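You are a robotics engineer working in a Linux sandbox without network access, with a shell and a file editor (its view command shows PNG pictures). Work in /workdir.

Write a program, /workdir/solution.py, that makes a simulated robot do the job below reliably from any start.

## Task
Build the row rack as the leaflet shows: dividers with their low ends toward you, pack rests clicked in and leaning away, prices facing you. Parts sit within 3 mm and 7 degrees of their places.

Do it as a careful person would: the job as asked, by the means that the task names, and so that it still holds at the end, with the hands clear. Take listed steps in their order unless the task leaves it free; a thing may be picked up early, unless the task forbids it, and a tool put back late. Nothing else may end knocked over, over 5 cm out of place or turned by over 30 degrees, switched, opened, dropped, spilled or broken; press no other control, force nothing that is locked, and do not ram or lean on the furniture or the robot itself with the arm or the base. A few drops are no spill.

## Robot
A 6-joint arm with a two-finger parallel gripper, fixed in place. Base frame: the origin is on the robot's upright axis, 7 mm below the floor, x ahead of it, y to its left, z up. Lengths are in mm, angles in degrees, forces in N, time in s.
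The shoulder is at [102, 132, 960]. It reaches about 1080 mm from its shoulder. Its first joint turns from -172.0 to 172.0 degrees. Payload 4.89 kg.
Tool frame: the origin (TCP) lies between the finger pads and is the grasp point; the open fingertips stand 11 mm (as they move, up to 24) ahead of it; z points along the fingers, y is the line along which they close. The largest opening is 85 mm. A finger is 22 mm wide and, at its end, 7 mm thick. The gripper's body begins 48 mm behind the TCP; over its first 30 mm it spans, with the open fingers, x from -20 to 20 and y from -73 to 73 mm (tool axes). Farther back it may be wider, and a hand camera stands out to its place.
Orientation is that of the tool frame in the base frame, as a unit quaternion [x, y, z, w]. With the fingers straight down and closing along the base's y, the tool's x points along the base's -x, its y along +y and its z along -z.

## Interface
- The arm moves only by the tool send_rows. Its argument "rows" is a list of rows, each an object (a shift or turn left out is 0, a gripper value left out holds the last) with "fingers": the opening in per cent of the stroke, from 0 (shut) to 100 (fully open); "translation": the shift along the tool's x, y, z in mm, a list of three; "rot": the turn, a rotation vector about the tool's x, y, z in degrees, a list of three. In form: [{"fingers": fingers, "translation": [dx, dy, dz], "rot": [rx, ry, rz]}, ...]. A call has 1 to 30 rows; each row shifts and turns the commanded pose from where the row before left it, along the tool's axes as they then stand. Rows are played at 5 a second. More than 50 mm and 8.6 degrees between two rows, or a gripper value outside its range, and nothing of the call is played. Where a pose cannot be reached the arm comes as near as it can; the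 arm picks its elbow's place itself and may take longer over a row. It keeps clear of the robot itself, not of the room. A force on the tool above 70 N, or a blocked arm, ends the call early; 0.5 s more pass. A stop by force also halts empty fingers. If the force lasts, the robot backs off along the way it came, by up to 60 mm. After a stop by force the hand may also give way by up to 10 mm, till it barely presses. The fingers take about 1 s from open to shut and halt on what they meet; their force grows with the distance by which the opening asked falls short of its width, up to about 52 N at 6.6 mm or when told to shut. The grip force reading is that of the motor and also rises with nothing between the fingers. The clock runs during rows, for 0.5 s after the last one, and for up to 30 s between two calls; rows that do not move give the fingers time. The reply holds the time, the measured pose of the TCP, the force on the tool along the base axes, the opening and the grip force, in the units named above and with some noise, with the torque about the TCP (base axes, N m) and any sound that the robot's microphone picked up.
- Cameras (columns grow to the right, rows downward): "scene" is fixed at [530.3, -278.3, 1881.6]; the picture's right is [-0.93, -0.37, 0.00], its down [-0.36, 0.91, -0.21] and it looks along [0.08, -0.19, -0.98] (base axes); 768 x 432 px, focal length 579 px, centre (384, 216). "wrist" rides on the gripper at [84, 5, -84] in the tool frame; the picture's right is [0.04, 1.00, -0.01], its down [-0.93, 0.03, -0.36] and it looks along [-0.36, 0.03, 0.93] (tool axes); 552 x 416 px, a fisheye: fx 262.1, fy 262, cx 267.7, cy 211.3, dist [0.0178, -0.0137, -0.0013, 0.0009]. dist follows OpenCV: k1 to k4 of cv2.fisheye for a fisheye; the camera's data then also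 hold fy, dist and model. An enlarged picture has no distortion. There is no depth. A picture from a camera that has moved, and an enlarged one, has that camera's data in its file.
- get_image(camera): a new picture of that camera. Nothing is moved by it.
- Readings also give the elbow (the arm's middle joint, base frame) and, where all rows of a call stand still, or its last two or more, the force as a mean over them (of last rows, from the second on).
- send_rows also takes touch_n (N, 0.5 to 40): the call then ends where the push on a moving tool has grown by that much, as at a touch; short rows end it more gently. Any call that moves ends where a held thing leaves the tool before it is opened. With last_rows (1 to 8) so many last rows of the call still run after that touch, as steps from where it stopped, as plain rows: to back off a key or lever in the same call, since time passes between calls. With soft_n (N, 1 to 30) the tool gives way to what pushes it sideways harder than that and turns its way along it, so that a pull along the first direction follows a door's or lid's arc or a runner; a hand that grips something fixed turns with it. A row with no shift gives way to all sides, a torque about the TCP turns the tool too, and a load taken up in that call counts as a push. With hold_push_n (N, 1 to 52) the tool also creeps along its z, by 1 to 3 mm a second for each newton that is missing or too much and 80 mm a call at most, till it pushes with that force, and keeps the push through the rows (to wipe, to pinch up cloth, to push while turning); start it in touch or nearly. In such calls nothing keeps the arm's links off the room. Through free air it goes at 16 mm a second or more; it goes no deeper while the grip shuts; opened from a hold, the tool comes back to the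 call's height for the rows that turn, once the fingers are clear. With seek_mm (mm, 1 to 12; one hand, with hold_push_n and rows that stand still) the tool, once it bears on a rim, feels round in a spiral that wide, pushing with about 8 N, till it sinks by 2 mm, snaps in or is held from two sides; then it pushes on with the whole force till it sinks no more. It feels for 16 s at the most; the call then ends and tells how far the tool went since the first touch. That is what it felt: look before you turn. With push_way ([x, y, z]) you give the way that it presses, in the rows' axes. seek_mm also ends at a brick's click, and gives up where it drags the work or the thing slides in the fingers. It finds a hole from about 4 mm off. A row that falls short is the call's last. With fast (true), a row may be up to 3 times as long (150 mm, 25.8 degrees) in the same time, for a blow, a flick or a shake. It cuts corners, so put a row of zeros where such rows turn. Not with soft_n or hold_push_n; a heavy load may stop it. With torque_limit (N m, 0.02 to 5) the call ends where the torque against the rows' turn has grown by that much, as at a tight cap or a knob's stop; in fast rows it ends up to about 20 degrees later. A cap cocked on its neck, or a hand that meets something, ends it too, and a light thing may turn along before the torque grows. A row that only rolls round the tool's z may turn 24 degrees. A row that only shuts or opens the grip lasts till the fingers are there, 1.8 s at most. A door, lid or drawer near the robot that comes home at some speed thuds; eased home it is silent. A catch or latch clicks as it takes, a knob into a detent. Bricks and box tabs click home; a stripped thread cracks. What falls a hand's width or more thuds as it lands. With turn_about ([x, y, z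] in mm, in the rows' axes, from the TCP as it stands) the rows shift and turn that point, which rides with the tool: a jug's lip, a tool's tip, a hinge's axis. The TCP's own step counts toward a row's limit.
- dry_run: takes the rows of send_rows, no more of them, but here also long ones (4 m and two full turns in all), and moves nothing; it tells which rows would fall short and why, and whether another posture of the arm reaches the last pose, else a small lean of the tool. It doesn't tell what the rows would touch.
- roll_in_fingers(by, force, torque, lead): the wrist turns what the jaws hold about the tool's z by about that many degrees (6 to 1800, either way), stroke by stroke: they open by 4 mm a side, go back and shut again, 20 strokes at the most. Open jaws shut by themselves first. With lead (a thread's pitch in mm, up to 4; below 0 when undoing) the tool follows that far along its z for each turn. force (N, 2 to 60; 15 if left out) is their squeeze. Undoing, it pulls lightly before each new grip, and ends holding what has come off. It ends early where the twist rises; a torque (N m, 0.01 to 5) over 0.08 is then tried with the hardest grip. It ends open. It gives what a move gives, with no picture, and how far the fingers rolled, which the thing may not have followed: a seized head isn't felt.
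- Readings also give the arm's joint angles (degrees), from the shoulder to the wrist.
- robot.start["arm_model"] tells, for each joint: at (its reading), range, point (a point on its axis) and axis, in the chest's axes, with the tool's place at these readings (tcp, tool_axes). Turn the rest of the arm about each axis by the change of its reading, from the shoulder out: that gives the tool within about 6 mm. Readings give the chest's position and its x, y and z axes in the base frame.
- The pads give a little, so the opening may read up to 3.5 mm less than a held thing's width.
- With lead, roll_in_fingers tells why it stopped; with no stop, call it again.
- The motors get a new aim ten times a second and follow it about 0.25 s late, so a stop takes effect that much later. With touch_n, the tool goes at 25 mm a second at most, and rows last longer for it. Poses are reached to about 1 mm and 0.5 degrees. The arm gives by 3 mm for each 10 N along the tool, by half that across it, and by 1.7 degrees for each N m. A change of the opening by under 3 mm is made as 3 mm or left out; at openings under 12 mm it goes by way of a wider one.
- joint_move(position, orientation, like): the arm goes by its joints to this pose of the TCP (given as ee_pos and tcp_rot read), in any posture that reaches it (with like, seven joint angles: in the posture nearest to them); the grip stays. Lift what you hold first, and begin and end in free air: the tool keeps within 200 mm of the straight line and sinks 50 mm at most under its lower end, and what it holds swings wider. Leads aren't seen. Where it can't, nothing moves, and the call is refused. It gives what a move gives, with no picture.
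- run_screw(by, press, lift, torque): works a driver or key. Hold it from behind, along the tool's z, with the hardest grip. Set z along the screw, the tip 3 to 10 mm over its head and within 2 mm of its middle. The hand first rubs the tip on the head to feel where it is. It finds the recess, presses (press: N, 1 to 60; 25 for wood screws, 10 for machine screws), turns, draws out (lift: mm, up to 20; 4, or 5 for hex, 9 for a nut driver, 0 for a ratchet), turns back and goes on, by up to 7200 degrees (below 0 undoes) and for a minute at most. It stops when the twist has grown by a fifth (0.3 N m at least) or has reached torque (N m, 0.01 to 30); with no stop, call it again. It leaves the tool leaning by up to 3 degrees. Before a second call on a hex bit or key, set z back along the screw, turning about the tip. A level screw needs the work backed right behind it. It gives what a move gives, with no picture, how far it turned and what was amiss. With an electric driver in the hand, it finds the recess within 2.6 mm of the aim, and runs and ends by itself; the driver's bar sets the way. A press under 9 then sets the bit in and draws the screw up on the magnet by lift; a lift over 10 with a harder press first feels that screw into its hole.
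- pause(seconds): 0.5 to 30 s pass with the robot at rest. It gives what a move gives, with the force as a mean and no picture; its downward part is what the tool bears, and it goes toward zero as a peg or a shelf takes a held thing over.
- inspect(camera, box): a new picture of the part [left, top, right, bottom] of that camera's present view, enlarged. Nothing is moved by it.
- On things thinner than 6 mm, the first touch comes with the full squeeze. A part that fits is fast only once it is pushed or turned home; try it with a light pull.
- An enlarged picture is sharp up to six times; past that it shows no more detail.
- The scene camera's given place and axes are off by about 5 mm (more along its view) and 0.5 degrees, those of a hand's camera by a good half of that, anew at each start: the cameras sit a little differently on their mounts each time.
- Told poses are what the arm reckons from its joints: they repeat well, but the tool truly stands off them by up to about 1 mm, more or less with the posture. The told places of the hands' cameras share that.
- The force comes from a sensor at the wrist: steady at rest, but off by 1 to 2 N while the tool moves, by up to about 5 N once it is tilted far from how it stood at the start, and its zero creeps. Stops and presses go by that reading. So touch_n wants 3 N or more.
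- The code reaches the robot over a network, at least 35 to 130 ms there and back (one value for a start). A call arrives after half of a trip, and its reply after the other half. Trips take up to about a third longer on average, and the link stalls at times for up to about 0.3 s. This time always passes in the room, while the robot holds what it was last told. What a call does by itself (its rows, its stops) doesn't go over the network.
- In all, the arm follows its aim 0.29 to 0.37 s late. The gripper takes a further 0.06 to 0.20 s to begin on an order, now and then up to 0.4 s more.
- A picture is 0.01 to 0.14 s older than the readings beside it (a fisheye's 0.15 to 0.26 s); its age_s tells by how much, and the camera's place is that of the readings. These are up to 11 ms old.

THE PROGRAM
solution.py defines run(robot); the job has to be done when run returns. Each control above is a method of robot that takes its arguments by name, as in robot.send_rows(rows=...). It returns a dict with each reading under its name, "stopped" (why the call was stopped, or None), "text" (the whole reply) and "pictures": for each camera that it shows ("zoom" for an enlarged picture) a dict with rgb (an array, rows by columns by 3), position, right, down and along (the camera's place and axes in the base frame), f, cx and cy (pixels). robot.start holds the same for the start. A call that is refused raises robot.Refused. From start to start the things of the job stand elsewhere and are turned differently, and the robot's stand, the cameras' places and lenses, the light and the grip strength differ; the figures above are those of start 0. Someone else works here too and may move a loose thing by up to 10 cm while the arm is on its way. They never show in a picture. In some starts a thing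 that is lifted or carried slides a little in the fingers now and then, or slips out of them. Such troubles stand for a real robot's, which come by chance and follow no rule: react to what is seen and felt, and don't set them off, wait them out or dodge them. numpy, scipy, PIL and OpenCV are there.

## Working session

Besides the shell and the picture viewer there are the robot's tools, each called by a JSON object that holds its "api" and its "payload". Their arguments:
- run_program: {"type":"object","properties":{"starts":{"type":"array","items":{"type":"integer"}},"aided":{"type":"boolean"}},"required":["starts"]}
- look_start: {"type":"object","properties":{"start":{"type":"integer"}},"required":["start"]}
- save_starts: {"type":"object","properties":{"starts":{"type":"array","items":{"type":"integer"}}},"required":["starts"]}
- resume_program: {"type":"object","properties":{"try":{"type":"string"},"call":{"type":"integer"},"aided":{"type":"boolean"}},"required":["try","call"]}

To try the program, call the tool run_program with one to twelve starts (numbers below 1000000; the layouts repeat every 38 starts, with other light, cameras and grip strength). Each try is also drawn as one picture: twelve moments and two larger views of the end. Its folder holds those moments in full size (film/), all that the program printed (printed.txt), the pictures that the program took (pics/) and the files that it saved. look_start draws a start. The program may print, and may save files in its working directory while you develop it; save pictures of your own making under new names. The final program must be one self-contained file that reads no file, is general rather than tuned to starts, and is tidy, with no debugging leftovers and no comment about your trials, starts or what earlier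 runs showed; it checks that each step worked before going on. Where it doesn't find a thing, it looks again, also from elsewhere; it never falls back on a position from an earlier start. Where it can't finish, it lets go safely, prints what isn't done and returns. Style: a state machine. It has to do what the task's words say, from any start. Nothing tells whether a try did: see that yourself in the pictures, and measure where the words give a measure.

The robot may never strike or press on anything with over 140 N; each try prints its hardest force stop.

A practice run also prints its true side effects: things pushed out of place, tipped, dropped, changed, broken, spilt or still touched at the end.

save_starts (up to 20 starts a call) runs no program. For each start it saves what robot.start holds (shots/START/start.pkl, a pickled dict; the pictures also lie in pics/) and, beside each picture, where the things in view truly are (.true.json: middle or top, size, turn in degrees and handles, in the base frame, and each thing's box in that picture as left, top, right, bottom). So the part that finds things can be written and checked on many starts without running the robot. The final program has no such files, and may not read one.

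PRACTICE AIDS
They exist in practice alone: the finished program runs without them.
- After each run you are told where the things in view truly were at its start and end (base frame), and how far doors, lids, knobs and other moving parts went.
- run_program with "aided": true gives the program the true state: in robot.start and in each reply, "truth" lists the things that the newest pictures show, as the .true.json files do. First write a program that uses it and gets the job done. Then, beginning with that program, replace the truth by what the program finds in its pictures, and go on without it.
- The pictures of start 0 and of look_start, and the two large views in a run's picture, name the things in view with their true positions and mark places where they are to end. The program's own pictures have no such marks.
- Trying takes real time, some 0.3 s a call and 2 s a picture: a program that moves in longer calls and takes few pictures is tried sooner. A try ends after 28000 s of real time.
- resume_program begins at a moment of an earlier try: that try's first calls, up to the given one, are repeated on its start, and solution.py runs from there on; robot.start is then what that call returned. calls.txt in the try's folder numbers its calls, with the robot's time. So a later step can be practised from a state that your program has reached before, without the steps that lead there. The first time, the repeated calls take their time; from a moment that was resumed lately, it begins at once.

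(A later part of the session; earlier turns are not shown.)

```bash
cd /workdir && wc -l src/*.py && cat src/10_geom.py src/20_arm.py
```

```text
  208 src/10_geom.py
  190 src/20_arm.py
  282 src/30_vision.py
  147 src/40_kit.py
  209 src/50_world.py
  118 src/60_survey.py
  135 src/65_find.py
   27 src/66_clutter.py
   82 src/67_track.py
  127 src/70_plan.py
  137 src/80_handle.py
  174 src/90_job.py
 1836 total
import enum
import functools
import itertools

import cv2
import numpy as np
from scipy import ndimage
from scipy.optimize import least_squares
from scipy.spatial import ConvexHull, KDTree
from scipy.spatial.transform import Rotation

X, Y, Z = np.eye(3)


class Trouble(Exception):
    """A step did not work out."""


class Dropped(Trouble):
    """The part is no longer between the fingers."""


# --------------------------------------------------------------------------- poses (4 x 4, mm and degrees)

def unit(v):
    v = np.asarray(v, float)
    return v / np.maximum(np.linalg.norm(v, axis=-1, keepdims=True), 1e-9)


def dot(a, b):
    return (a * b).sum(axis=-1)


def ramp(value, zero, one):
    return np.clip((value - zero) / (one - zero), 0, 1)


def pose(rotation=None, position=(0, 0, 0)):
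    T = np.eye(4)
    if rotation is not None:
        T[:3, :3] = rotation
    T[:3, 3] = position
    return T


def frame(x, z, position=(0, 0, 0)):
    return pose(np.column_stack([x, np.cross(z, x), z]), position)


def shift(x=0.0, y=0.0, z=0.0):
    return pose(None, (x, y, z))


def turn(rotvec):
    return pose(cv2.Rodrigues(np.radians(np.asarray(rotvec, float)))[0])


def rotvec_of(T):
    return Rotation.from_matrix(T[:3, :3]).as_rotvec(degrees=True)


def twist(six):
    """The pose made of a shift (first three values) and a rotation vector (next three)."""
    return shift(*six[:3]) @ turn(six[3:6])


def inverse(T):
    return np.linalg.inv(T)


def apply(T, points):
    """Points moved by one pose, or by each of a stack of poses."""
    moved = np.asarray(points, float) @ np.swapaxes(T[..., :3, :3], -1, -2)
    return moved + (T[:, None, :3, 3] if T.ndim == 3 and moved.ndim == 3 else T[..., :3, 3])


def gap(A, B):
    """Distance and angle between two poses."""
    D = inverse(A) @ B
    return np.linalg.norm(D[:3, 3]), np.degrees(np.arccos(np.clip((np.trace(D) - 2) / 2, -1, 1)))


def blend(A, B, share):
    T = A @ turn(share * rotvec_of(inverse(A) @ B))
    T[:3, 3] = A[:3, 3] + share * (B[:3, 3] - A[:3, 3])
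    return T


def heading(v):
    return np.degrees(np.arctan2(v[1], v[0]))


def levelled(T):
    return shift(*T[:3, 3]) @ turn(Z * heading(T[:3, 0]))


def angle_between(a, b):
    return np.degrees(np.arccos(np.clip(dot(unit(a), unit(b)), -1, 1)))


def grid(x, y, z):
    return np.array(list(itertools.product(x, y, z)), float)


def disc(radius, step):
    """Level offsets within a radius."""
    steps = np.arange(-(radius // step), radius // step + 1) * step
    offsets = grid(steps, steps, [0])
    return offsets[np.linalg.norm(offsets, axis=1) <= radius]


# --------------------------------------------------------------------------- shapes

def block(cx, cy, length, width, z):
    return grid((cx - length / 2, cx + length / 2), (cy - width / 2, cy + width / 2), z)


def rim(cx, cy, length, width, z):
    return block(cx, cy, length, width, (z,))[[0, 1, 3, 2]]


def rounded(corners):
    """Outline of a convex polygon given as (x, y, corner radius)."""
    corners = np.array(corners, float)
    outline = []
    for i, (x, y, radius) in enumerate(corners):
        here = np.array([x, y])
        a, b = unit(corners[i - 1, :2] - here), unit(corners[(i + 1) % len(corners), :2] - here)
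        half = np.arccos(a @ b) / 2
        centre = here + unit(a + b) * radius / np.sin(half)
        first, last = (here + d * radius / np.tan(half) - centre for d in (a, b))
        outline += [centre + radius * unit(first + t * (last - first)) for t in np.linspace(0, 1, 5 if radius else 1)]
    return np.array(outline)


class Shape:
    """Convex solids with holes in their tops, and points along the edges that a camera can make out."""

    def __init__(self, solids, rims=(), spacing=3.0, scale=1.0):
        self.scale = scale
        self.solids = [scale * np.asarray(solid, float) for solid in solids]
        self.rims = [scale * loop for loop in rims]
        self.corners = np.vstack(self.solids)
        self.middle = (self.corners.min(axis=0) + self.corners.max(axis=0)) / 2
        self.radius = np.linalg.norm(self.corners - self.middle, axis=1).max()
        self.planes, edges = [], []
        for solid in self.solids:
            hull = ConvexHull(solid)
            self.planes.append(np.unique(hull.equations.round(5), axis=0))
            for i, j in ((i, j) for i, row in enumerate(hull.neighbors) for j in row if j > i):
                first, second = hull.equations[i, :3], hull.equations[j, :3]
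                if first @ second < 0.9999:
                    a, b = np.intersect1d(hull.simplices[i], hull.simplices[j])
                    edges.append((solid[a], solid[b], first, second))
        for loop in self.rims:
            edges += [(a, b, Z, unit(np.cross(b - a, Z))) for a, b in zip(loop, np.roll(loop, -1, axis=0))]
        rows = []
        for a, b, first, second in edges:
            count = int(round(np.linalg.norm(b - a) / spacing))
            rows += [(a + (b - a) * (i + 0.5) / count, unit(b - a), first, second) for i in range(count)]
        self.points, self.tangents, self.side_a, self.side_b = (np.array(column) for column in zip(*rows))
        self.sharp = dot(self.side_a, self.side_b) < 0.85
        self.on_top = np.maximum(self.side_a[:, 2], self.side_b[:, 2]) > 0.999

    def distance(self, points):
        """About how far points (in the shape's frame) lie outside the shape; negative inside."""
        return np.min([(points @ p[:, :3].T + p[:, 3]).max(axis=-1) for p in self.planes], axis=0)

    def hides(self, eye, points, grow=-0.15):
        """Which points (in the shape's frame) the shape hides from the eye."""
        hidden = False
        for planes in self.planes:
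            start = points @ planes[:, :3].T + planes[:, 3] - grow
            slope = (eye - points) @ planes[:, :3].T + 1e-9
            cross = -start / slope
            enter = np.where(slope < 0, cross, 0).max(axis=-1, initial=0)
            leave = np.where(slope > 0, cross, 1).min(axis=-1)
            hidden = hidden | ((enter < leave) & (leave < 1))
        return hidden

    def salience(self, eye):
        """How well each edge point shows from the eye: 1 on an outline, less on a crease, 0 if hidden."""
        sight = unit(eye - self.points)
        a, b = dot(sight, self.side_a), dot(sight, self.side_b)
        shown = (np.maximum(a, b) > 0) & ~self.hides(eye, self.points)
        return shown * np.where(np.minimum(a, b) < 0, 1.0, 0.4 * self.sharp)


class Thing:
    """A shape at a pose."""

    def __init__(self, shape, T):
        self.shape, self.T = shape, T

    @property
    def middle(self):
        return apply(self.T, self.shape.middle)

    @property
    def corners(self):
        return apply(self.T, self.shape.corners)

    def hides(self, eye, points, grow=0.3):
        eye, points = (apply(inverse(self.T), p) for p in (eye, points))
        near = np.linalg.norm(np.cross(unit(points - eye), self.shape.middle - eye), axis=-1) < self.shape.radius + grow
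        if near.any():
            near[near] = self.shape.hides(eye, points[near], grow)
        return near


# --------------------------------------------------------------------------- the arm and the hand

STROKE = 85.0                 # largest opening of the fingers
PAD = 22.0                    # width of a finger
CLEARANCE = 12.0              # how much wider than a part the fingers are opened
ROW_MM, ROW_DEG = 40.0, 7.5   # longest step of one row
LINK_RADIUS = 62.0            # spheres of this size wrap the forearm and the wrist
STAND = (92, 215, -174)       # the front top corner of the robot's stand, from its first joint
GIVE = (0.2, 0.2, 0.45)       # how far the arm gives along the tool's axes, in mm for each newton
STILL = {"translation": [0, 0, 0]}


class Kinematics:
    """Closed-form kinematics of the six-joint arm, elbow up, for stacks of poses; lengths from the arm model."""

    def __init__(self, start):
        model = start["arm_model"]
        points = np.delete(np.array(model["point"], float), 2, axis=0) + start["chest position"]
        axes = unit(np.delete(np.array(model["axis"], float), 2, axis=0))
        tcp = np.array(model["tcp"]) + start["chest position"]
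        self.origin = points[0]
        self.upper, self.fore = (np.linalg.norm(np.cross(points[i + 1] - points[i], axes[1])) for i in (1, 2))
        self.side = (points[4] - self.origin) @ axes[1]
        self.link = abs((tcp - points[4]) @ axes[4])
        self.tool = (tcp - points[4]) @ axes[5]
        self.low, self.high = np.delete(np.array(model["range"], float), 2, axis=0).T + [[2.5], [-2.5]]
        self.low[::2], self.high[::2] = (-102, 14, 18), (102, 157, 162)   # facing ahead, neither stretched nor folded

    @staticmethod
    def _axes(q1, pitch):
        out = np.cos(q1)[:, None] * X + np.sin(q1)[:, None] * Y
        return out, np.cross(Z, out), out * np.cos(pitch)[:, None] - Z * np.sin(pitch)[:, None]

    def _links(self, q):
        q1, q2, q3, q4 = np.radians(q[:, :4]).T
        out, across, link = self._axes(q1, q2 + q3 - q4)
        elbow = self.origin + self.upper * (out * np.sin(q2)[:, None] + Z * np.cos(q2)[:, None])
        wrist = elbow + self.fore * (out * np.sin(q2 + q3)[:, None] + Z * np.cos(q2 + q3)[:, None])
        return elbow, wrist, across, link

    def forward(self, q):
        _, wrist, across, link = self._links(q)
        q5, q6 = np.radians(q[:, 4:]).T[..., None]
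        z = across * np.cos(q5) - np.cross(link, across) * np.sin(q5)
        x = -link * np.cos(q6) - np.cross(z, link) * np.sin(q6)
        tcp = wrist + self.side * across + self.link * link + self.tool * z
        return np.array([frame(*row) for row in zip(x, z, tcp)])

    def solve(self, poses):
        """Joint angles for tool poses, and the degrees left to the nearest limit (negative: out of reach)."""
        x, y, z, tcp = np.moveaxis(poses[:, :3], 2, 0)
        centre = tcp - self.tool * z - self.origin
        radius = np.maximum(np.hypot(centre[:, 0], centre[:, 1]), self.side)
        q1 = np.arctan2(centre[:, 1], centre[:, 0]) - np.arcsin(self.side / radius)
        pitch = np.arctan2(-z[:, 0] * np.cos(q1) - z[:, 1] * np.sin(q1), -z[:, 2])
        out, across, link = self._axes(q1, pitch)
        wrist = centre - self.link * link - self.side * across
        far, up = dot(wrist, out), wrist[:, 2]
        bend = np.clip((far ** 2 + up ** 2 - self.upper ** 2 - self.fore ** 2) / (2 * self.upper * self.fore), -1, 1)
        q3 = np.arccos(bend)
        q2 = np.arctan2(far, up) - np.arctan2(self.fore * np.sin(q3), self.upper + self.fore * bend)
        q5, q6 = np.arccos(np.clip(dot(z, across), -1, 1)), np.arctan2(dot(y, link), -dot(x, link))
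        q = np.degrees(np.column_stack([q1, q2, q3, q2 + q3 - pitch, q5, q6]))
        off_stand = [np.linalg.norm(np.maximum(np.column_stack([p[:, 0], np.abs(p[:, 1]), p[:, 2]]) - STAND, 0), axis=1)
                     for p in (wrist, centre, tcp - self.origin)]
        off_forearm = np.maximum(225 - q[:, 3], 138 - q[:, 4])
        spares = [*(q - self.low).T, *(self.high - q).T, (np.min(off_stand, axis=0) - 88) / 3, (far - 160) / 3, off_forearm]
        return q, np.min(spares, axis=0)

    def spheres(self, q):
        """Centres of the spheres along the forearm and the wrist."""
        elbow, wrist, across, link = self._links(q)
        centres = [elbow + t * (wrist - elbow) for t in np.linspace(0, 1, 7)]
        centres += [wrist + 0.5 * self.side * across]
        centres += [wrist + self.side * across + t * self.link * link for t in (0, 0.5, 1)]
        return np.stack(centres, axis=1)


def tip_ahead(opening):
    """How far the fingertips stand ahead of the TCP."""
    return np.sqrt(57.15 ** 2 - (opening / 2 - 5.3) ** 2) - 32.6


class Hand:
    """The gripper's outline in the tool frame, with the fingers anywhere between two openings."""

    def __init__(self, camera, narrow, wide):
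        def fingers(profile):
            return [[(s * x, side * (opening / 2 + y), tip_ahead(opening) - back)
                     for opening in (narrow, wide) for x, y, back in profile for s in (-1, 1)] for side in (-1, 1)]

        pads = fingers([(11, 0, 0), (11, 7, 0), (11, 0, 38), (11, 7, 38)])
        backs = fingers([(7.5, 7, 5), (7.5, 13, 11), (7.5, 7, 50), (7.5, 31, 45), (7.5, 33, 52)])
        links = fingers([(19.5, 0, 41), (19.5, 5, 37), (19.5, 13, 38), (13.5, 32, 45), (19.5, 0, 52)])
        links = [np.vstack([link, grid((-19.5, 19.5), (side * 8, side * 68), [-85])])
                 for link, side in zip(links, (-1, 1))]
        ring = np.radians(np.arange(0, 360, 22.5))
        body = [[(r * np.cos(a), r * np.sin(a), z) for a in ring for r, z in ((43, -80), (43, -190), (46, -290))],
                np.vstack([block(0, 0, 60, 50, [-48]), block(0, 0, 86, 70, [-56, -80])]),
                grid((-55, -30), (-14, 14), (-115, -74)),
                grid((30, camera[0] + 24), (camera[1] - 17, camera[1] + 17), (camera[2] - 30, camera[2] + 9))]
        self.shape = Shape(pads + backs + links + body, spacing=50)
        near, far = Shape(pads + backs, spacing=4), Shape(links + body, spacing=14)
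        self.finger_points, self.body_points = (np.vstack([s.points, s.corners]) for s in (near, far))


class Arm:
    """Sends the tool along poses and keeps the newest readings."""

    def __init__(self, robot):
        self.robot = robot
        self.kinematics = Kinematics(robot.start)
        self.heard = ""
        self.read(robot.start)
        self.aim, self.doubt = self.tool, 0.0   # the commanded pose, and how little it is to be trusted
        self.bad_poses = []                     # where the hand has failed to take or to put a part
        self.camera = inverse(self.tool) @ camera_pose(robot.start["pictures"]["wrist"])
        self._hand = functools.lru_cache(None)(functools.partial(Hand, self.camera[:3, 3]))

    def hand(self, narrow, wide=None):
        return self._hand(round(narrow), round(narrow if wide is None else wide))

    def read(self, reply):
        self.tool = pose(Rotation.from_quat(reply["tcp_rot"]).as_matrix(), reply["ee_pos"])
        self.joints = np.delete(np.array(reply["joint angles"], float), 2)
        self.force = np.array(reply.get("mean force", reply["force"]), float)
        self.opening = reply["opening"]
        self.stopped = reply.get("stopped") or ""
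        self.heard += str(reply.get("heard", ""))

    def send(self, rows, **options):
        try:
            reply = self.robot.send_rows(rows=rows, **options)
        except self.robot.Refused as refusal:
            raise Trouble(f"a move was refused ({refusal})") from refusal
        self.read(reply)
        if self.stopped or "hold_push_n" in options or "out of reach" in reply["text"]:
            self.aim, self.doubt = self.tool, 1.0
        if "left the tool" in self.stopped:
            raise Dropped("the part slipped out of the fingers")
        if "out of reach" in reply["text"]:
            raise Trouble("the arm fell short of its aim")
        if self.stopped and not options:
            raise Trouble(f"the arm was {self.stopped}")

    def follow(self, poses, opening=None, settle=2, **options):
        """Passes through the poses, one row each, and tells whether a touch ended the move."""
        rows = []
        for before, after in zip([self.aim, *poses], poses):
            step = inverse(before) @ after
            rows.append({"translation": step[:3, 3].tolist(), "rot": rotvec_of(step).tolist()})
        if opening is not None:
            rows[0]["fingers"] = 100 * min(opening / STROKE, 1.0)
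        rows += [STILL] * settle
        for i in range(0, len(rows), 30):
            self.send(rows[i:i + 30], **options)
            if self.stopped:
                return True
            self.aim = poses[:i + 30][-1]
        return False

    def steps(self, start, end, mm=ROW_MM):
        distance, angle = gap(start, end)
        count = int(max(distance / mm, angle / ROW_DEG)) + 1
        return [blend(start, end, (i + 1) / count) for i in range(count)]

    def line(self, T, mm=15.0, **options):
        return self.follow(self.steps(self.aim, T, mm), **options)

    def nudge(self, offset, mm=15.0, **options):
        return self.line(shift(*offset) @ self.aim, mm, **options)

    def push(self, way, newtons, **options):
        self.send([STILL] * 5, hold_push_n=newtons, push_way=(way @ self.tool[:3, :3]).tolist(), **options)

    def ease(self, free):
        """Backs off till the force is about the one read in free air."""
        for _ in range(4):
            if np.linalg.norm(self.force - free) > 2.5:
                self.nudge(self.tool[:3, :3] @ (GIVE * ((self.force - free) @ self.tool[:3, :3])))

    def settle_aim(self):
        """In free air the tool stands where it is commanded, so its readings correct a doubtful aim."""
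        self.aim = blend(self.aim, self.tool, self.doubt)
        self.doubt /= 1 + self.doubt

    def grip(self, opening):
        self.send([{"fingers": 100 * min(opening / STROKE, 1.0)}])
```

```bash
cd /workdir && cat src/30_vision.py src/40_kit.py
```

```text
# --------------------------------------------------------------------------- pictures

BINS = 8          # edge directions that the coarse search tells apart
BORDER = 120      # cells of padding round an evidence map
UNSEEN = 0.3      # evidence granted to an edge that no picture shows


def camera_pose(picture):
    axes = np.column_stack([picture["right"], picture["down"], picture["along"]])
    return pose(Rotation.from_matrix(axes).as_matrix(), picture["position"])


def sample(image, uv):
    """The image's values at a table of sub-pixel places."""
    uv = uv.astype(np.float32)
    return cv2.remap(image, uv[..., 0], uv[..., 1], cv2.INTER_LINEAR, borderMode=cv2.BORDER_REPLICATE)


class View:
    """A picture without distortion, its camera, and what of the robot stands in its way."""

    def __init__(self, picture, mount, tint, arm):
        self.rgb = np.asarray(picture["rgb"], np.float32)
        self.tone, self.blurred = np.sqrt(self.rgb + 4), {}
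        self.size = np.array(self.rgb.shape[1::-1])
        self.f, self.centre = picture["f"], np.array([picture["cx"], picture["cy"]]) - 0.5
        self.told, self.mount, self.tint = camera_pose(picture), mount, tint
        self.in_front = [Thing(arm.hand(arm.opening).shape, arm.tool)]
        self.spheres = arm.kinematics.spheres(arm.joints[None])[0]

    @property
    def camera(self):
        return self.told @ twist(self.mount)

    @property
    def eye(self):
        return self.camera[:3, 3]

    def project(self, points, camera=None):
        seen = apply(inverse(self.camera if camera is None else camera), points)
        return self.f * seen[..., :2] / np.maximum(seen[..., 2:], 1) + self.centre

    def rays(self, uv):
        return np.insert((uv - self.centre) / self.f, 2, 1, axis=-1) @ self.camera[:3, :3].T

    def magnification(self, point):
        """Pixels to a millimetre at a point."""
        return self.f / max(apply(inverse(self.camera), point)[2], 0.5 * np.linalg.norm(point - self.eye))

    def shows(self, points, others=()):
        """Which points lie in the picture with neither the robot nor other things before them."""
        uv, eye = self.project(points), self.eye
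        shown = np.all((uv > 3) & (uv < self.size - 4), axis=-1)
        points = points[shown]
        along = unit(points - eye) @ (self.spheres - eye).T
        beside = dot(self.spheres - eye, self.spheres - eye) - along ** 2
        clear = ~np.any((along > 0) & (beside < LINK_RADIUS ** 2), axis=-1)
        for thing in self.in_front:
            clear &= ~thing.hides(eye, points, grow=1.0)
        for thing in others:
            clear &= ~thing.hides(eye, points)
        shown[shown] = clear
        return shown

    def colours(self, points):
        uv = np.clip(np.round(self.project(points)), 0, self.size - 1).astype(int)
        return self.rgb[uv[..., 1], uv[..., 0]] / self.tint

    def evidence(self, likeness, cell):
        """Coarse maps (0 to 255) of the edges in each direction, and last of a likeness, in cells of some pixels."""
        def shrink(image):
            image = cv2.GaussianBlur(image, (0, 0), max(0.45 * cell, 0.6))
            size = tuple(np.ceil(self.size / cell).astype(int).tolist())
            return cv2.warpAffine(image, np.eye(2, 3) / cell, size, borderMode=cv2.BORDER_REPLICATE)

        tone = shrink(self.tone)
        gx, gy = (cv2.Sobel(tone, cv2.CV_32F, *order) / 4 for order in ((1, 0), (0, 1)))
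        xx, xy, yy = dot(gx, gx), dot(gx, gy), dot(gy, gy)
        strength = np.sqrt(np.hypot(xx - yy, 2 * xy))
        strength = np.maximum(strength - 0.75 * cv2.GaussianBlur(strength, (0, 0), 1.5), 0)
        strength = strength / (strength + 0.45)
        direction = np.arctan2(2 * xy, xx - yy) / 2
        maps = [strength * np.cos(direction - np.pi * b / BINS) ** 8 for b in range(BINS)]
        maps = [np.maximum(m, 0.7 * cv2.dilate(m, None)) for m in maps] + [likeness(shrink(self.rgb) / self.tint)]
        maps = np.pad(maps, ((0, 0), (BORDER, BORDER), (BORDER, BORDER)), constant_values=UNSEEN)
        return (255 * maps).astype(np.uint8)

    def edges_near(self, uv, normals, reach, darkening):
        """Offsets (pixels) and strengths of the best edges along the normals; some have to darken that way."""
        step = max(1, round(reach / 12))
        if step not in self.blurred:
            self.blurred[step] = cv2.GaussianBlur(self.tone, (0, 0), 0.8 * step)
        tone = self.blurred[step]
        offsets = np.arange(-int(reach / step) - 2, int(reach / step) + 3) * step
        line = uv[:, None] + normals[:, None] * offsets[:, None]
        profile = sum(sample(tone, line + aside * normals[:, None, ::-1] * (1, -1)) for aside in (-2.5, 0, 2.5)) / 3
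        slope = profile[:, 2:] - profile[:, :-2]
        strength = np.linalg.norm(slope, axis=2)
        left, mid, right = strength[:, :-2], strength[:, 1:-1], strength[:, 2:]
        peak = (mid >= left) & (mid >= right) & ~(darkening[:, None] & (slope[:, 1:-1].sum(axis=2) > 0))
        best = (peak * np.sqrt(mid) * np.exp(-(offsets[2:-2] / reach) ** 2)).argmax(axis=1)
        left, mid, right, peak = (a[np.arange(len(best)), best] for a in (left, mid, right, peak))
        between = np.clip(0.5 * (left - right) / np.minimum(left - 2 * mid + right, -1e-6), -1, 1)
        return offsets[2:-2][best] + step * between, mid * peak


class Eyes:
    """Takes enlarged pictures of places, and keeps how each camera is found to sit and to tint what it sees."""

    def __init__(self, robot, arm):
        self.robot, self.arm = robot, arm
        self.lenses = robot.start["pictures"]
        self.mounts = {"wrist": np.zeros(6), "scene": np.zeros(6)}
        self.tints = {"wrist": np.ones(3), "scene": np.ones(3)}

    @property
    def scene_camera(self):
        return camera_pose(self.lenses["scene"]) @ twist(self.mounts["scene"])

    def pixels(self, camera, points):
        """Where points fall in a camera's whole picture, and that picture's size."""
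        lens = self.lenses[camera]
        seen = apply(inverse(self.scene_camera if camera == "scene" else self.arm.tool @ self.arm.camera), points)
        angle = np.minimum(np.arctan2(np.linalg.norm(seen[..., :2], axis=-1), seen[..., 2]), 0.9)
        radius = np.tan(angle) if camera == "scene" else angle
        uv = lens["f"] * unit(seen[..., :2]) * radius[..., None] + (lens["cx"], lens["cy"])
        return uv, np.array(np.shape(lens["rgb"])[1::-1])

    def view(self, camera, picture):
        return View(picture, self.mounts[camera], self.tints[camera], self.arm)

    def whole_scene(self):
        return self.view("scene", self.robot.get_image(camera="scene")["pictures"]["scene"])

    def zoom(self, camera, points, margin=10.0):
        """An enlarged picture that holds the points with some millimetres around them."""
        around = np.reshape(points, (-1, 1, 3)) + margin * np.vstack([np.eye(3), -np.eye(3)])
        uv, size = self.pixels(camera, around.reshape(-1, 3))
        low, high = np.clip(uv.min(axis=0), 0, size), np.clip(uv.max(axis=0), 0, size)
        widest = size if camera == "scene" else np.full(2, 0.9 * size.min())
        half = widest / 2 * np.clip(((high - low) / widest).max(), 0.17, 1)
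        centre = np.clip((low + high) / 2, half, size - half)
        box = np.round([*(centre - half), *(centre + half)]).astype(int).tolist()
        return self.view(camera, self.robot.inspect(camera=camera, box=box)["pictures"]["zoom"])


# --------------------------------------------------------------------------- matching shapes to pictures

def outline_in(view, shape, T, others, camera=None):
    """The edge points of a shape that a view shows: their numbers, weights, pixels and outward normals."""
    weights = shape.salience(apply(inverse(T), view.eye))
    points = apply(T, shape.points)
    chosen = np.flatnonzero(weights)
    chosen = chosen[view.shows(points[chosen], others)]
    uv, along, out = (view.project(points[chosen] + d[chosen] @ T[:3, :3].T, camera)
                      for d in (0 * points, shape.tangents, (shape.side_a + shape.side_b) * (1, 1, 0)))
    normals = unit(along - uv)[:, ::-1] * (1, -1)
    return chosen, weights[chosen], uv, normals * np.where(dot(normals, out - uv) < 0, -1, 1)[:, None]


def fit(views, shape, model, sigma, reaches, others=(), white=False):
    """Fits unknowns x with the spreads sigma to the edges seen; model(x) gives the shape's and the cameras' poses.

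    Edges are looked for within each of the reaches (mm) in turn. A white shape's top outshines what borders it.
    """
    sigma = np.asarray(sigma, float)
    x = np.zeros(len(sigma))
    for reach in reaches:
        T, cameras = model(x)
        matches = []
        for i, view in enumerate(views):
            chosen, weights, uv, normals = outline_in(view, shape, T, others, cameras[i])
            if len(chosen):
                zoom = view.magnification(apply(T, shape.points[chosen].mean(axis=0)))
                offsets, strength = view.edges_near(uv, normals, max(2.5, reach * zoom), shape.on_top[chosen] & white)
                weights = np.where(shape.on_top[chosen], 1.0, 0.2) if white else weights
                matches.append((i, shape.points[chosen], uv + normals * offsets[:, None], normals / max(zoom, 2.0),
                                weights * ramp(strength, 0.1, 0.5)))
        if not matches:
            break

        def misses(values):
            placed, seen_from = model(values)
            return np.concatenate([dot(views[j].project(apply(placed, points), seen_from[j]) - found, across)
                                   for j, points, found, across, _ in matches])

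        trust = np.concatenate([match[-1] for match in matches])
        miss = misses(x)
        slopes = np.column_stack([(misses(x + 1e-3 * axis) - miss) / 1e-3 for axis in np.eye(len(x))])
        for _ in range(4):
            weighted = slopes.T * (2 * trust / (1 + (miss / (0.7 * reach)) ** 2) ** 2)
            step = np.linalg.solve(weighted @ slopes + np.diag(sigma ** -2), weighted @ miss + x / sigma ** 2)
            x, miss = x - step, miss - slopes @ step
    return x


def refine(views, shape, T, sigma, reaches, others=(), white=False):
    """The pose near T that fits the pictures; sigma is the freedom along and about the shape's own axes."""
    cameras = [view.camera for view in views]

    def model(x):
        return T @ shift(*shape.middle) @ twist(x) @ shift(*-shape.middle), cameras

    return model(fit(views, shape, model, sigma, reaches, others, white))[0]


def support(views, shape, T, others=(), white=False, slack=0.7):
    """The share of a shape's visible edges that the pictures bear out to within some slack (mm)."""
    found, expected = 0.0, 5.0
    for view in views:
        chosen, weights, uv, normals = outline_in(view, shape, T, others)
        if len(chosen):
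            pixels = max(1.0, slack * view.magnification(apply(T, shape.points[chosen].mean(axis=0))))
            offsets, strength = view.edges_near(uv, normals, 3 * pixels, shape.on_top[chosen] & white)
            found += weights @ (ramp(np.abs(offsets), 1.6 * pixels, 0.8 * pixels) * ramp(strength, 0.15, 0.45))
            expected += weights.sum()
    return found / expected


def clearest(views, point, count):
    """The views that show a point's surroundings largest."""
    around = point + grid((-20, 20), (-20, 20), [0])
    worth = [view.shows(around).mean() * view.magnification(point) for view in views]
    return [views[i] for i in np.argsort(worth)[::-1][:count] if worth[i] > 0]


def resemblance(views, likeness, points, others=()):
    """The mean likeness with which the pictures show each of some points."""
    total, count = np.zeros(len(points)), np.full(len(points), 0.3)
    for view in views:
        shown = view.shows(points, others)
        total += shown * likeness(view.colours(points))
        count += shown
    return total / count


def search(views, shape, likeness, poses, offsets, cell, others=(), keep=6, count=72):
    """Tries each pose at each offset against coarse edge and colour maps; gives the best that differ."""
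    poses = np.asarray(poses)
    middles = apply(poses, shape.middle)
    middle = middles.mean(axis=0)
    inner = shape.points[np.linspace(0, len(shape.points) - 1, count // 3).astype(int)]
    inner = apply(poses, 0.6 * inner + 0.4 * shape.points.mean(axis=0))
    tangents = shape.tangents @ np.swapaxes(poses[:, :3, :3], 1, 2)
    points, rows = apply(poses, shape.points), np.arange(len(poses))[:, None]
    counted = np.full((len(poses), len(offsets)), count / 3, np.float32)
    total = 255 * UNSEEN * counted
    for view in views:
        uv = view.project(middle + offsets)
        inside = np.flatnonzero(np.all((uv > 0) & (uv < view.size), axis=1))
        if not len(inside):
            continue
        focus = middle + offsets[inside].mean(axis=0)
        pixels = max(cell * view.magnification(focus), 0.8)
        maps = view.evidence(likeness, pixels)
        stride = np.array([1, maps.shape[2]])
        tiles = np.round((middle + offsets[inside] - focus) / min(0.18 * np.linalg.norm(focus - view.eye), 100 * cell))
        for tile in np.unique(tiles, axis=0):
            members = inside[np.all(tiles == tile, axis=1)]
            here = offsets[members].mean(axis=0)
            salience = shape.salience(apply(inverse(poses), view.eye - here)[:, None]).cumsum(axis=1)
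            chosen = np.array([np.searchsorted(row, (np.arange(count) + 0.5) / count * row[-1]) for row in salience])
            probes = np.concatenate([points[rows, chosen], inner], axis=1) + here
            at = view.project(probes)
            along = view.project(probes[:, :count] + tangents[rows, chosen]) - at[:, :count]
            layer = np.full(at.shape[:2], BINS)
            layer[:, :count] = np.round(np.arctan2(along[..., 0], -along[..., 1]) * BINS / np.pi) % BINS
            cells = layer * maps[0].size + np.round(at / pixels + BORDER).astype(int) @ stride
            moves = view.project(middles[:, None] + offsets[members]) - view.project(middles[:, None] + here)
            moves = np.round(moves / pixels).astype(int) @ stride
            for i, shown in enumerate(view.shows(probes, others)):
                total[i, members] += maps.take(cells[i, shown, None] + moves[i], mode="clip").sum(0, np.uint16)
                counted[i, members] += shown.sum()
    scores, best = total / counted / 255, []
    while len(best) < keep and scores.max() > 0:
        i, j = np.unravel_index(scores.argmax(), scores.shape)
        best.append((float(scores[i, j]), shift(*offsets[j]) @ poses[i]))
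        turned = np.abs(poses[:, :3, :3] - poses[i, :3, :3]).max(axis=(1, 2))
        scores[np.ix_(turned < 0.3, np.linalg.norm(offsets - offsets[j], axis=1) < 4 * cell)] = 0
    return best


# --------------------------------------------------------------------------- the kit
# Sizes at scale 1. The base's and the board's frames lie at the middle of the base's top as the kit is laid out:
# x to the right, y away from the builder. A part's frame lies at the middle of its foot, with z up when it is fitted.

PITCH = 101.15
PLATE = 3.9
SLOT_DEPTH = 10.0
MAT_TOP, TABLE_TOP, HOLDER_TOP, HOLDER_FLOOR = -17.0, -26.0, -4.8, -14.3
DIVIDER_SLOTS = [((i - 1.5) * PITCH, 3.25) for i in range(4)]
FENCE_SLOTS = [((i - 1) * PITCH, -51.75) for i in range(3)]
SOCKETS = [((i - 1) * PITCH, 18.5) for i in range(3)]
REST_HOLDERS = [(233.7, -152.5), (233.7, 62.0), (-233.7, 62.0)]
DIVIDER_HOLDERS = [(side * 233.7 + step, -61.9) for side in (-1, 1) for step in (-23.85, 23.85)]
FENCE_HOLDERS = [((i - 1) * 119.2, -143.3) for i in range(3)]
TABLE = (-470.0, -420.0), (700.0, 270.0)
LEAFLET_FOOT, LEAFLET_SLOPE, LEAFLET_SIZE = (0.0, 135.0, -20.0), 60.0, (420.0, 305.0)
DRAWN_FENCES = [[(x + 32.2 * i, 69 - 8 * i, 0) for x in (-173.5, -39.5)] for i in range(3)]   # in its last drawings


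def base_shape(scale):
    holes = [(DIVIDER_SLOTS, 4.4, 95.7), (FENCE_SLOTS, 88.6, 4.4), (SOCKETS, 19.4, 13.5)]
    return Shape([block(0, 0, 324.4, 126.2, (MAT_TOP, 0))],
                 [rim(*at, length, width, 0) for places, length, width in holes for at in places], 3.0, scale)


def board_shape(scale):
    solids = [block(0, -33.5, 591, 295.6, (TABLE_TOP, MAT_TOP)), block(*FENCE_HOLDERS[1], 352.4, 21, (MAT_TOP, -2.2))]
    solids += [block(side * 233.7, -61.9, 76.3, 114.1, (MAT_TOP, -1.1)) for side in (-1, 1)]
    solids += [block(*at, 42, 34.2, (MAT_TOP, HOLDER_TOP)) for at in REST_HOLDERS]
    return Shape(solids, [rim(*at, 19.6, 13.8, HOLDER_TOP) for at in REST_HOLDERS], 4.0, scale)


def leaflet_shape(width, scale):
    return Shape([block(0, LEAFLET_SIZE[1] / 2, width, LEAFLET_SIZE[1], (-2, 0))], (), 6.0, scale)


def plate_shape(corners, scale):
    return Shape([[(x, y, z) for x, z in rounded(corners) for y in (-PLATE / 2, PLATE / 2)]], (), 2.5, scale)


def brightness(rgb):
    return ramp(rgb.min(axis=-1), 60, 170)


def anything(rgb):
    return np.full(rgb.shape[:-1], UNSEEN)


def chroma(rgb):
    """Colour without brightness, as a complex number: the angle is the hue, the size the saturation."""
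    return rgb @ np.exp(2j * np.pi * np.arange(3) / 3) / (rgb.max(axis=-1) + 12)


def paperiness(rgb):
    return ramp(rgb.min(axis=-1), 40, 80) * ramp(np.abs(chroma(rgb)), 0.16, 0.08)


def greyness(rgb):
    """Grey, but neither white like the base nor greenish like the board."""
    colour = chroma(rgb)
    green = np.real(colour / np.exp(2.4j))
    return ramp(rgb.max(axis=-1), 215, 170) * ramp(np.abs(colour), 0.3, 0.15) * ramp(green, 0.09, 0.045)


def blackness(rgb):
    return ramp(rgb.max(axis=-1), 150, 50) * greyness(rgb)


def hue_likeness(colour):
    return lambda rgb: ramp(np.abs(np.angle(chroma(rgb) / colour, deg=True)), 48, 18) * ramp(np.abs(chroma(rgb)), 0.15, 0.35)


class Kind:
    """A kind of part: its shape, the ways it lies on a flat top, and the ways to grip it."""

    def __init__(self, name, shape, arm):
        self.name, self.shape, self.arm = name, shape, arm
        self.probes = np.vstack([shape.corners, shape.points[::6]])
        self.grips, self.widths, self.costs = np.zeros((0, 4, 4)), np.zeros(0), np.zeros(0)
        self.lying = []
        self.turned_over = turn(Z * 180)   # turned like this, the part looks much the same

    def lies_on(self, *sides):
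        """Notes the poses in which the part lies on those faces of its hull that look most nearly to the sides."""
        faces = ConvexHull(self.shape.corners).equations
        for side in sides:
            down = faces[np.argmax(faces[:, :3] @ side), :3]
            T = inverse(frame(unit(np.cross(down, Z if abs(down[2]) < 0.9 else Y)), -down, self.shape.middle))
            self.lying.append(shift(z=-apply(T, self.shape.corners)[:, 2].min()) @ T)

    def add_grips(self, closing, width, way, anchors, depths, swing, cost=0.0):
        """Adds grips that come in along a way, or swung off it, and reach some depth past an anchor point."""
        scale = self.shape.scale
        hand, pad = self.arm.hand(scale * width + CLEARANCE), grid(range(-10, 11, 2), [0], range(-30, 0))
        found = []
        for anchor, depth, angle, side in itertools.product(anchors, depths, range(-swing, swing + 1, 8), (-1, 1)):
            z, tilt = apply(turn(closing * angle), unit(way)), np.radians(abs(angle))
            tip = scale * np.array(anchor) + z * (scale * depth - PAD / 2 * np.sin(tilt)) / np.cos(tilt)
            at_tip = frame(np.cross(side * closing, z), z, tip)
            grip = at_tip @ shift(z=-tip_ahead(scale * width))
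            area = 2 * np.sum(self.shape.distance(apply(at_tip, pad)) < 0)
            if hand.shape.distance(apply(inverse(grip), self.probes)).min() > 2:
                found.append((grip, scale * width, cost + 40 * ramp(area, 420, 60) ** 2))
        old = (self.grips, self.widths, self.costs)
        self.grips, self.widths, self.costs = (np.concatenate(pair) for pair in zip(old, zip(*found)))


def rest_kind(scale, arm):
    """A wedge that leans toward +y, on a foot with a tenon under it."""
    wedge = [(x, y, z) for x in (-16.75, 16.75) for y, z in ((-11.8, 17.6), (11.8, 17.6), (14.8, 78.3), (6.9, 78.3))]
    tenon = np.vstack([block(0, 0, 19, 13.3, (1.9, 10)), block(0, 0, 17, 11.3, [0.4])])
    kind = Kind("pack rest", Shape([wedge, block(0, 0, 33.6, 29.8, (10, 17.6)), tenon], (), 2.0, scale), arm)
    front, back = unit((0, -0.94, 0.33)), unit((0, 1, 0.02))
    kind.lies_on(front, back, X, -X)
    kind.turned_over = shift(y=-2.5) @ turn(180 * unit((0, 0.15, 1))) @ shift(y=2.5)
    for way in (front, back):
        kind.add_grips(X, 33.6, way, [(0, 2.5, 38), (0, 4.5, 47)], (6.5, 4), 72)
        kind.add_grips(X, 33.6, way, [(0, 0, 16), (0, 1.5, 28)], (7, 3, 0, -3, -6), 56, 5)
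    kind.add_grips(X, 33.6, -Z, [(0, 4, 55)], (13,), 40)
    kind.add_grips(unit((0, 1, -0.16)), 18.5, X, [(0, 3.8, 46)], (10,), 64, 40)
    kind.add_grips(unit((0, 1, -0.16)), 18.5, -X, [(0, 3.8, 46)], (10,), 64, 40)
    return kind


def divider_kind(scale, arm):
    """A plate whose low end is at -x."""
    outline = [(-47.6, 0, 0), (47.6, 0, 0), (47.6, 71, 7.5), (19, 71, 15), (-47.6, 33.8, 3.5)]
    kind = Kind("divider", plate_shape(outline, scale), arm)
    kind.lies_on(Y, -Y)
    kind.add_grips(Y, PLATE, -Z, [(-8, 0, 42), (8, 0, 50), (28, 0, 56)], (11, 4), 56)
    for way in (Y, -Y):
        kind.add_grips(Z, 71, way, [(31, 0, 35.5)], (1.2,), 48, 40)
    return kind


def fence_kind(scale, arm):
    """A plate whose price is on the face at -y."""
    kind = Kind("fence", plate_shape([(-43.6, 0, 0), (43.6, 0, 0), (43.6, 44, 5), (-43.6, 44, 5)], scale), arm)
    kind.lies_on(Y, -Y)
    kind.turned_over = np.eye(4)   # its outline doesn't tell its faces apart
    kind.add_grips(Y, PLATE, -Z, [(0, 0, 33)], (10, 4), 48)
    kind.add_grips(Y, PLATE, -Z, [(-26, 0, 33), (26, 0, 33)], (10, 4), 56, 8)
    for way in (Y, -Y):
        kind.add_grips(Z, 44, way, [(-27, 0, 22), (27, 0, 22)], (1.2,), 48, 40)
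    return kind
```

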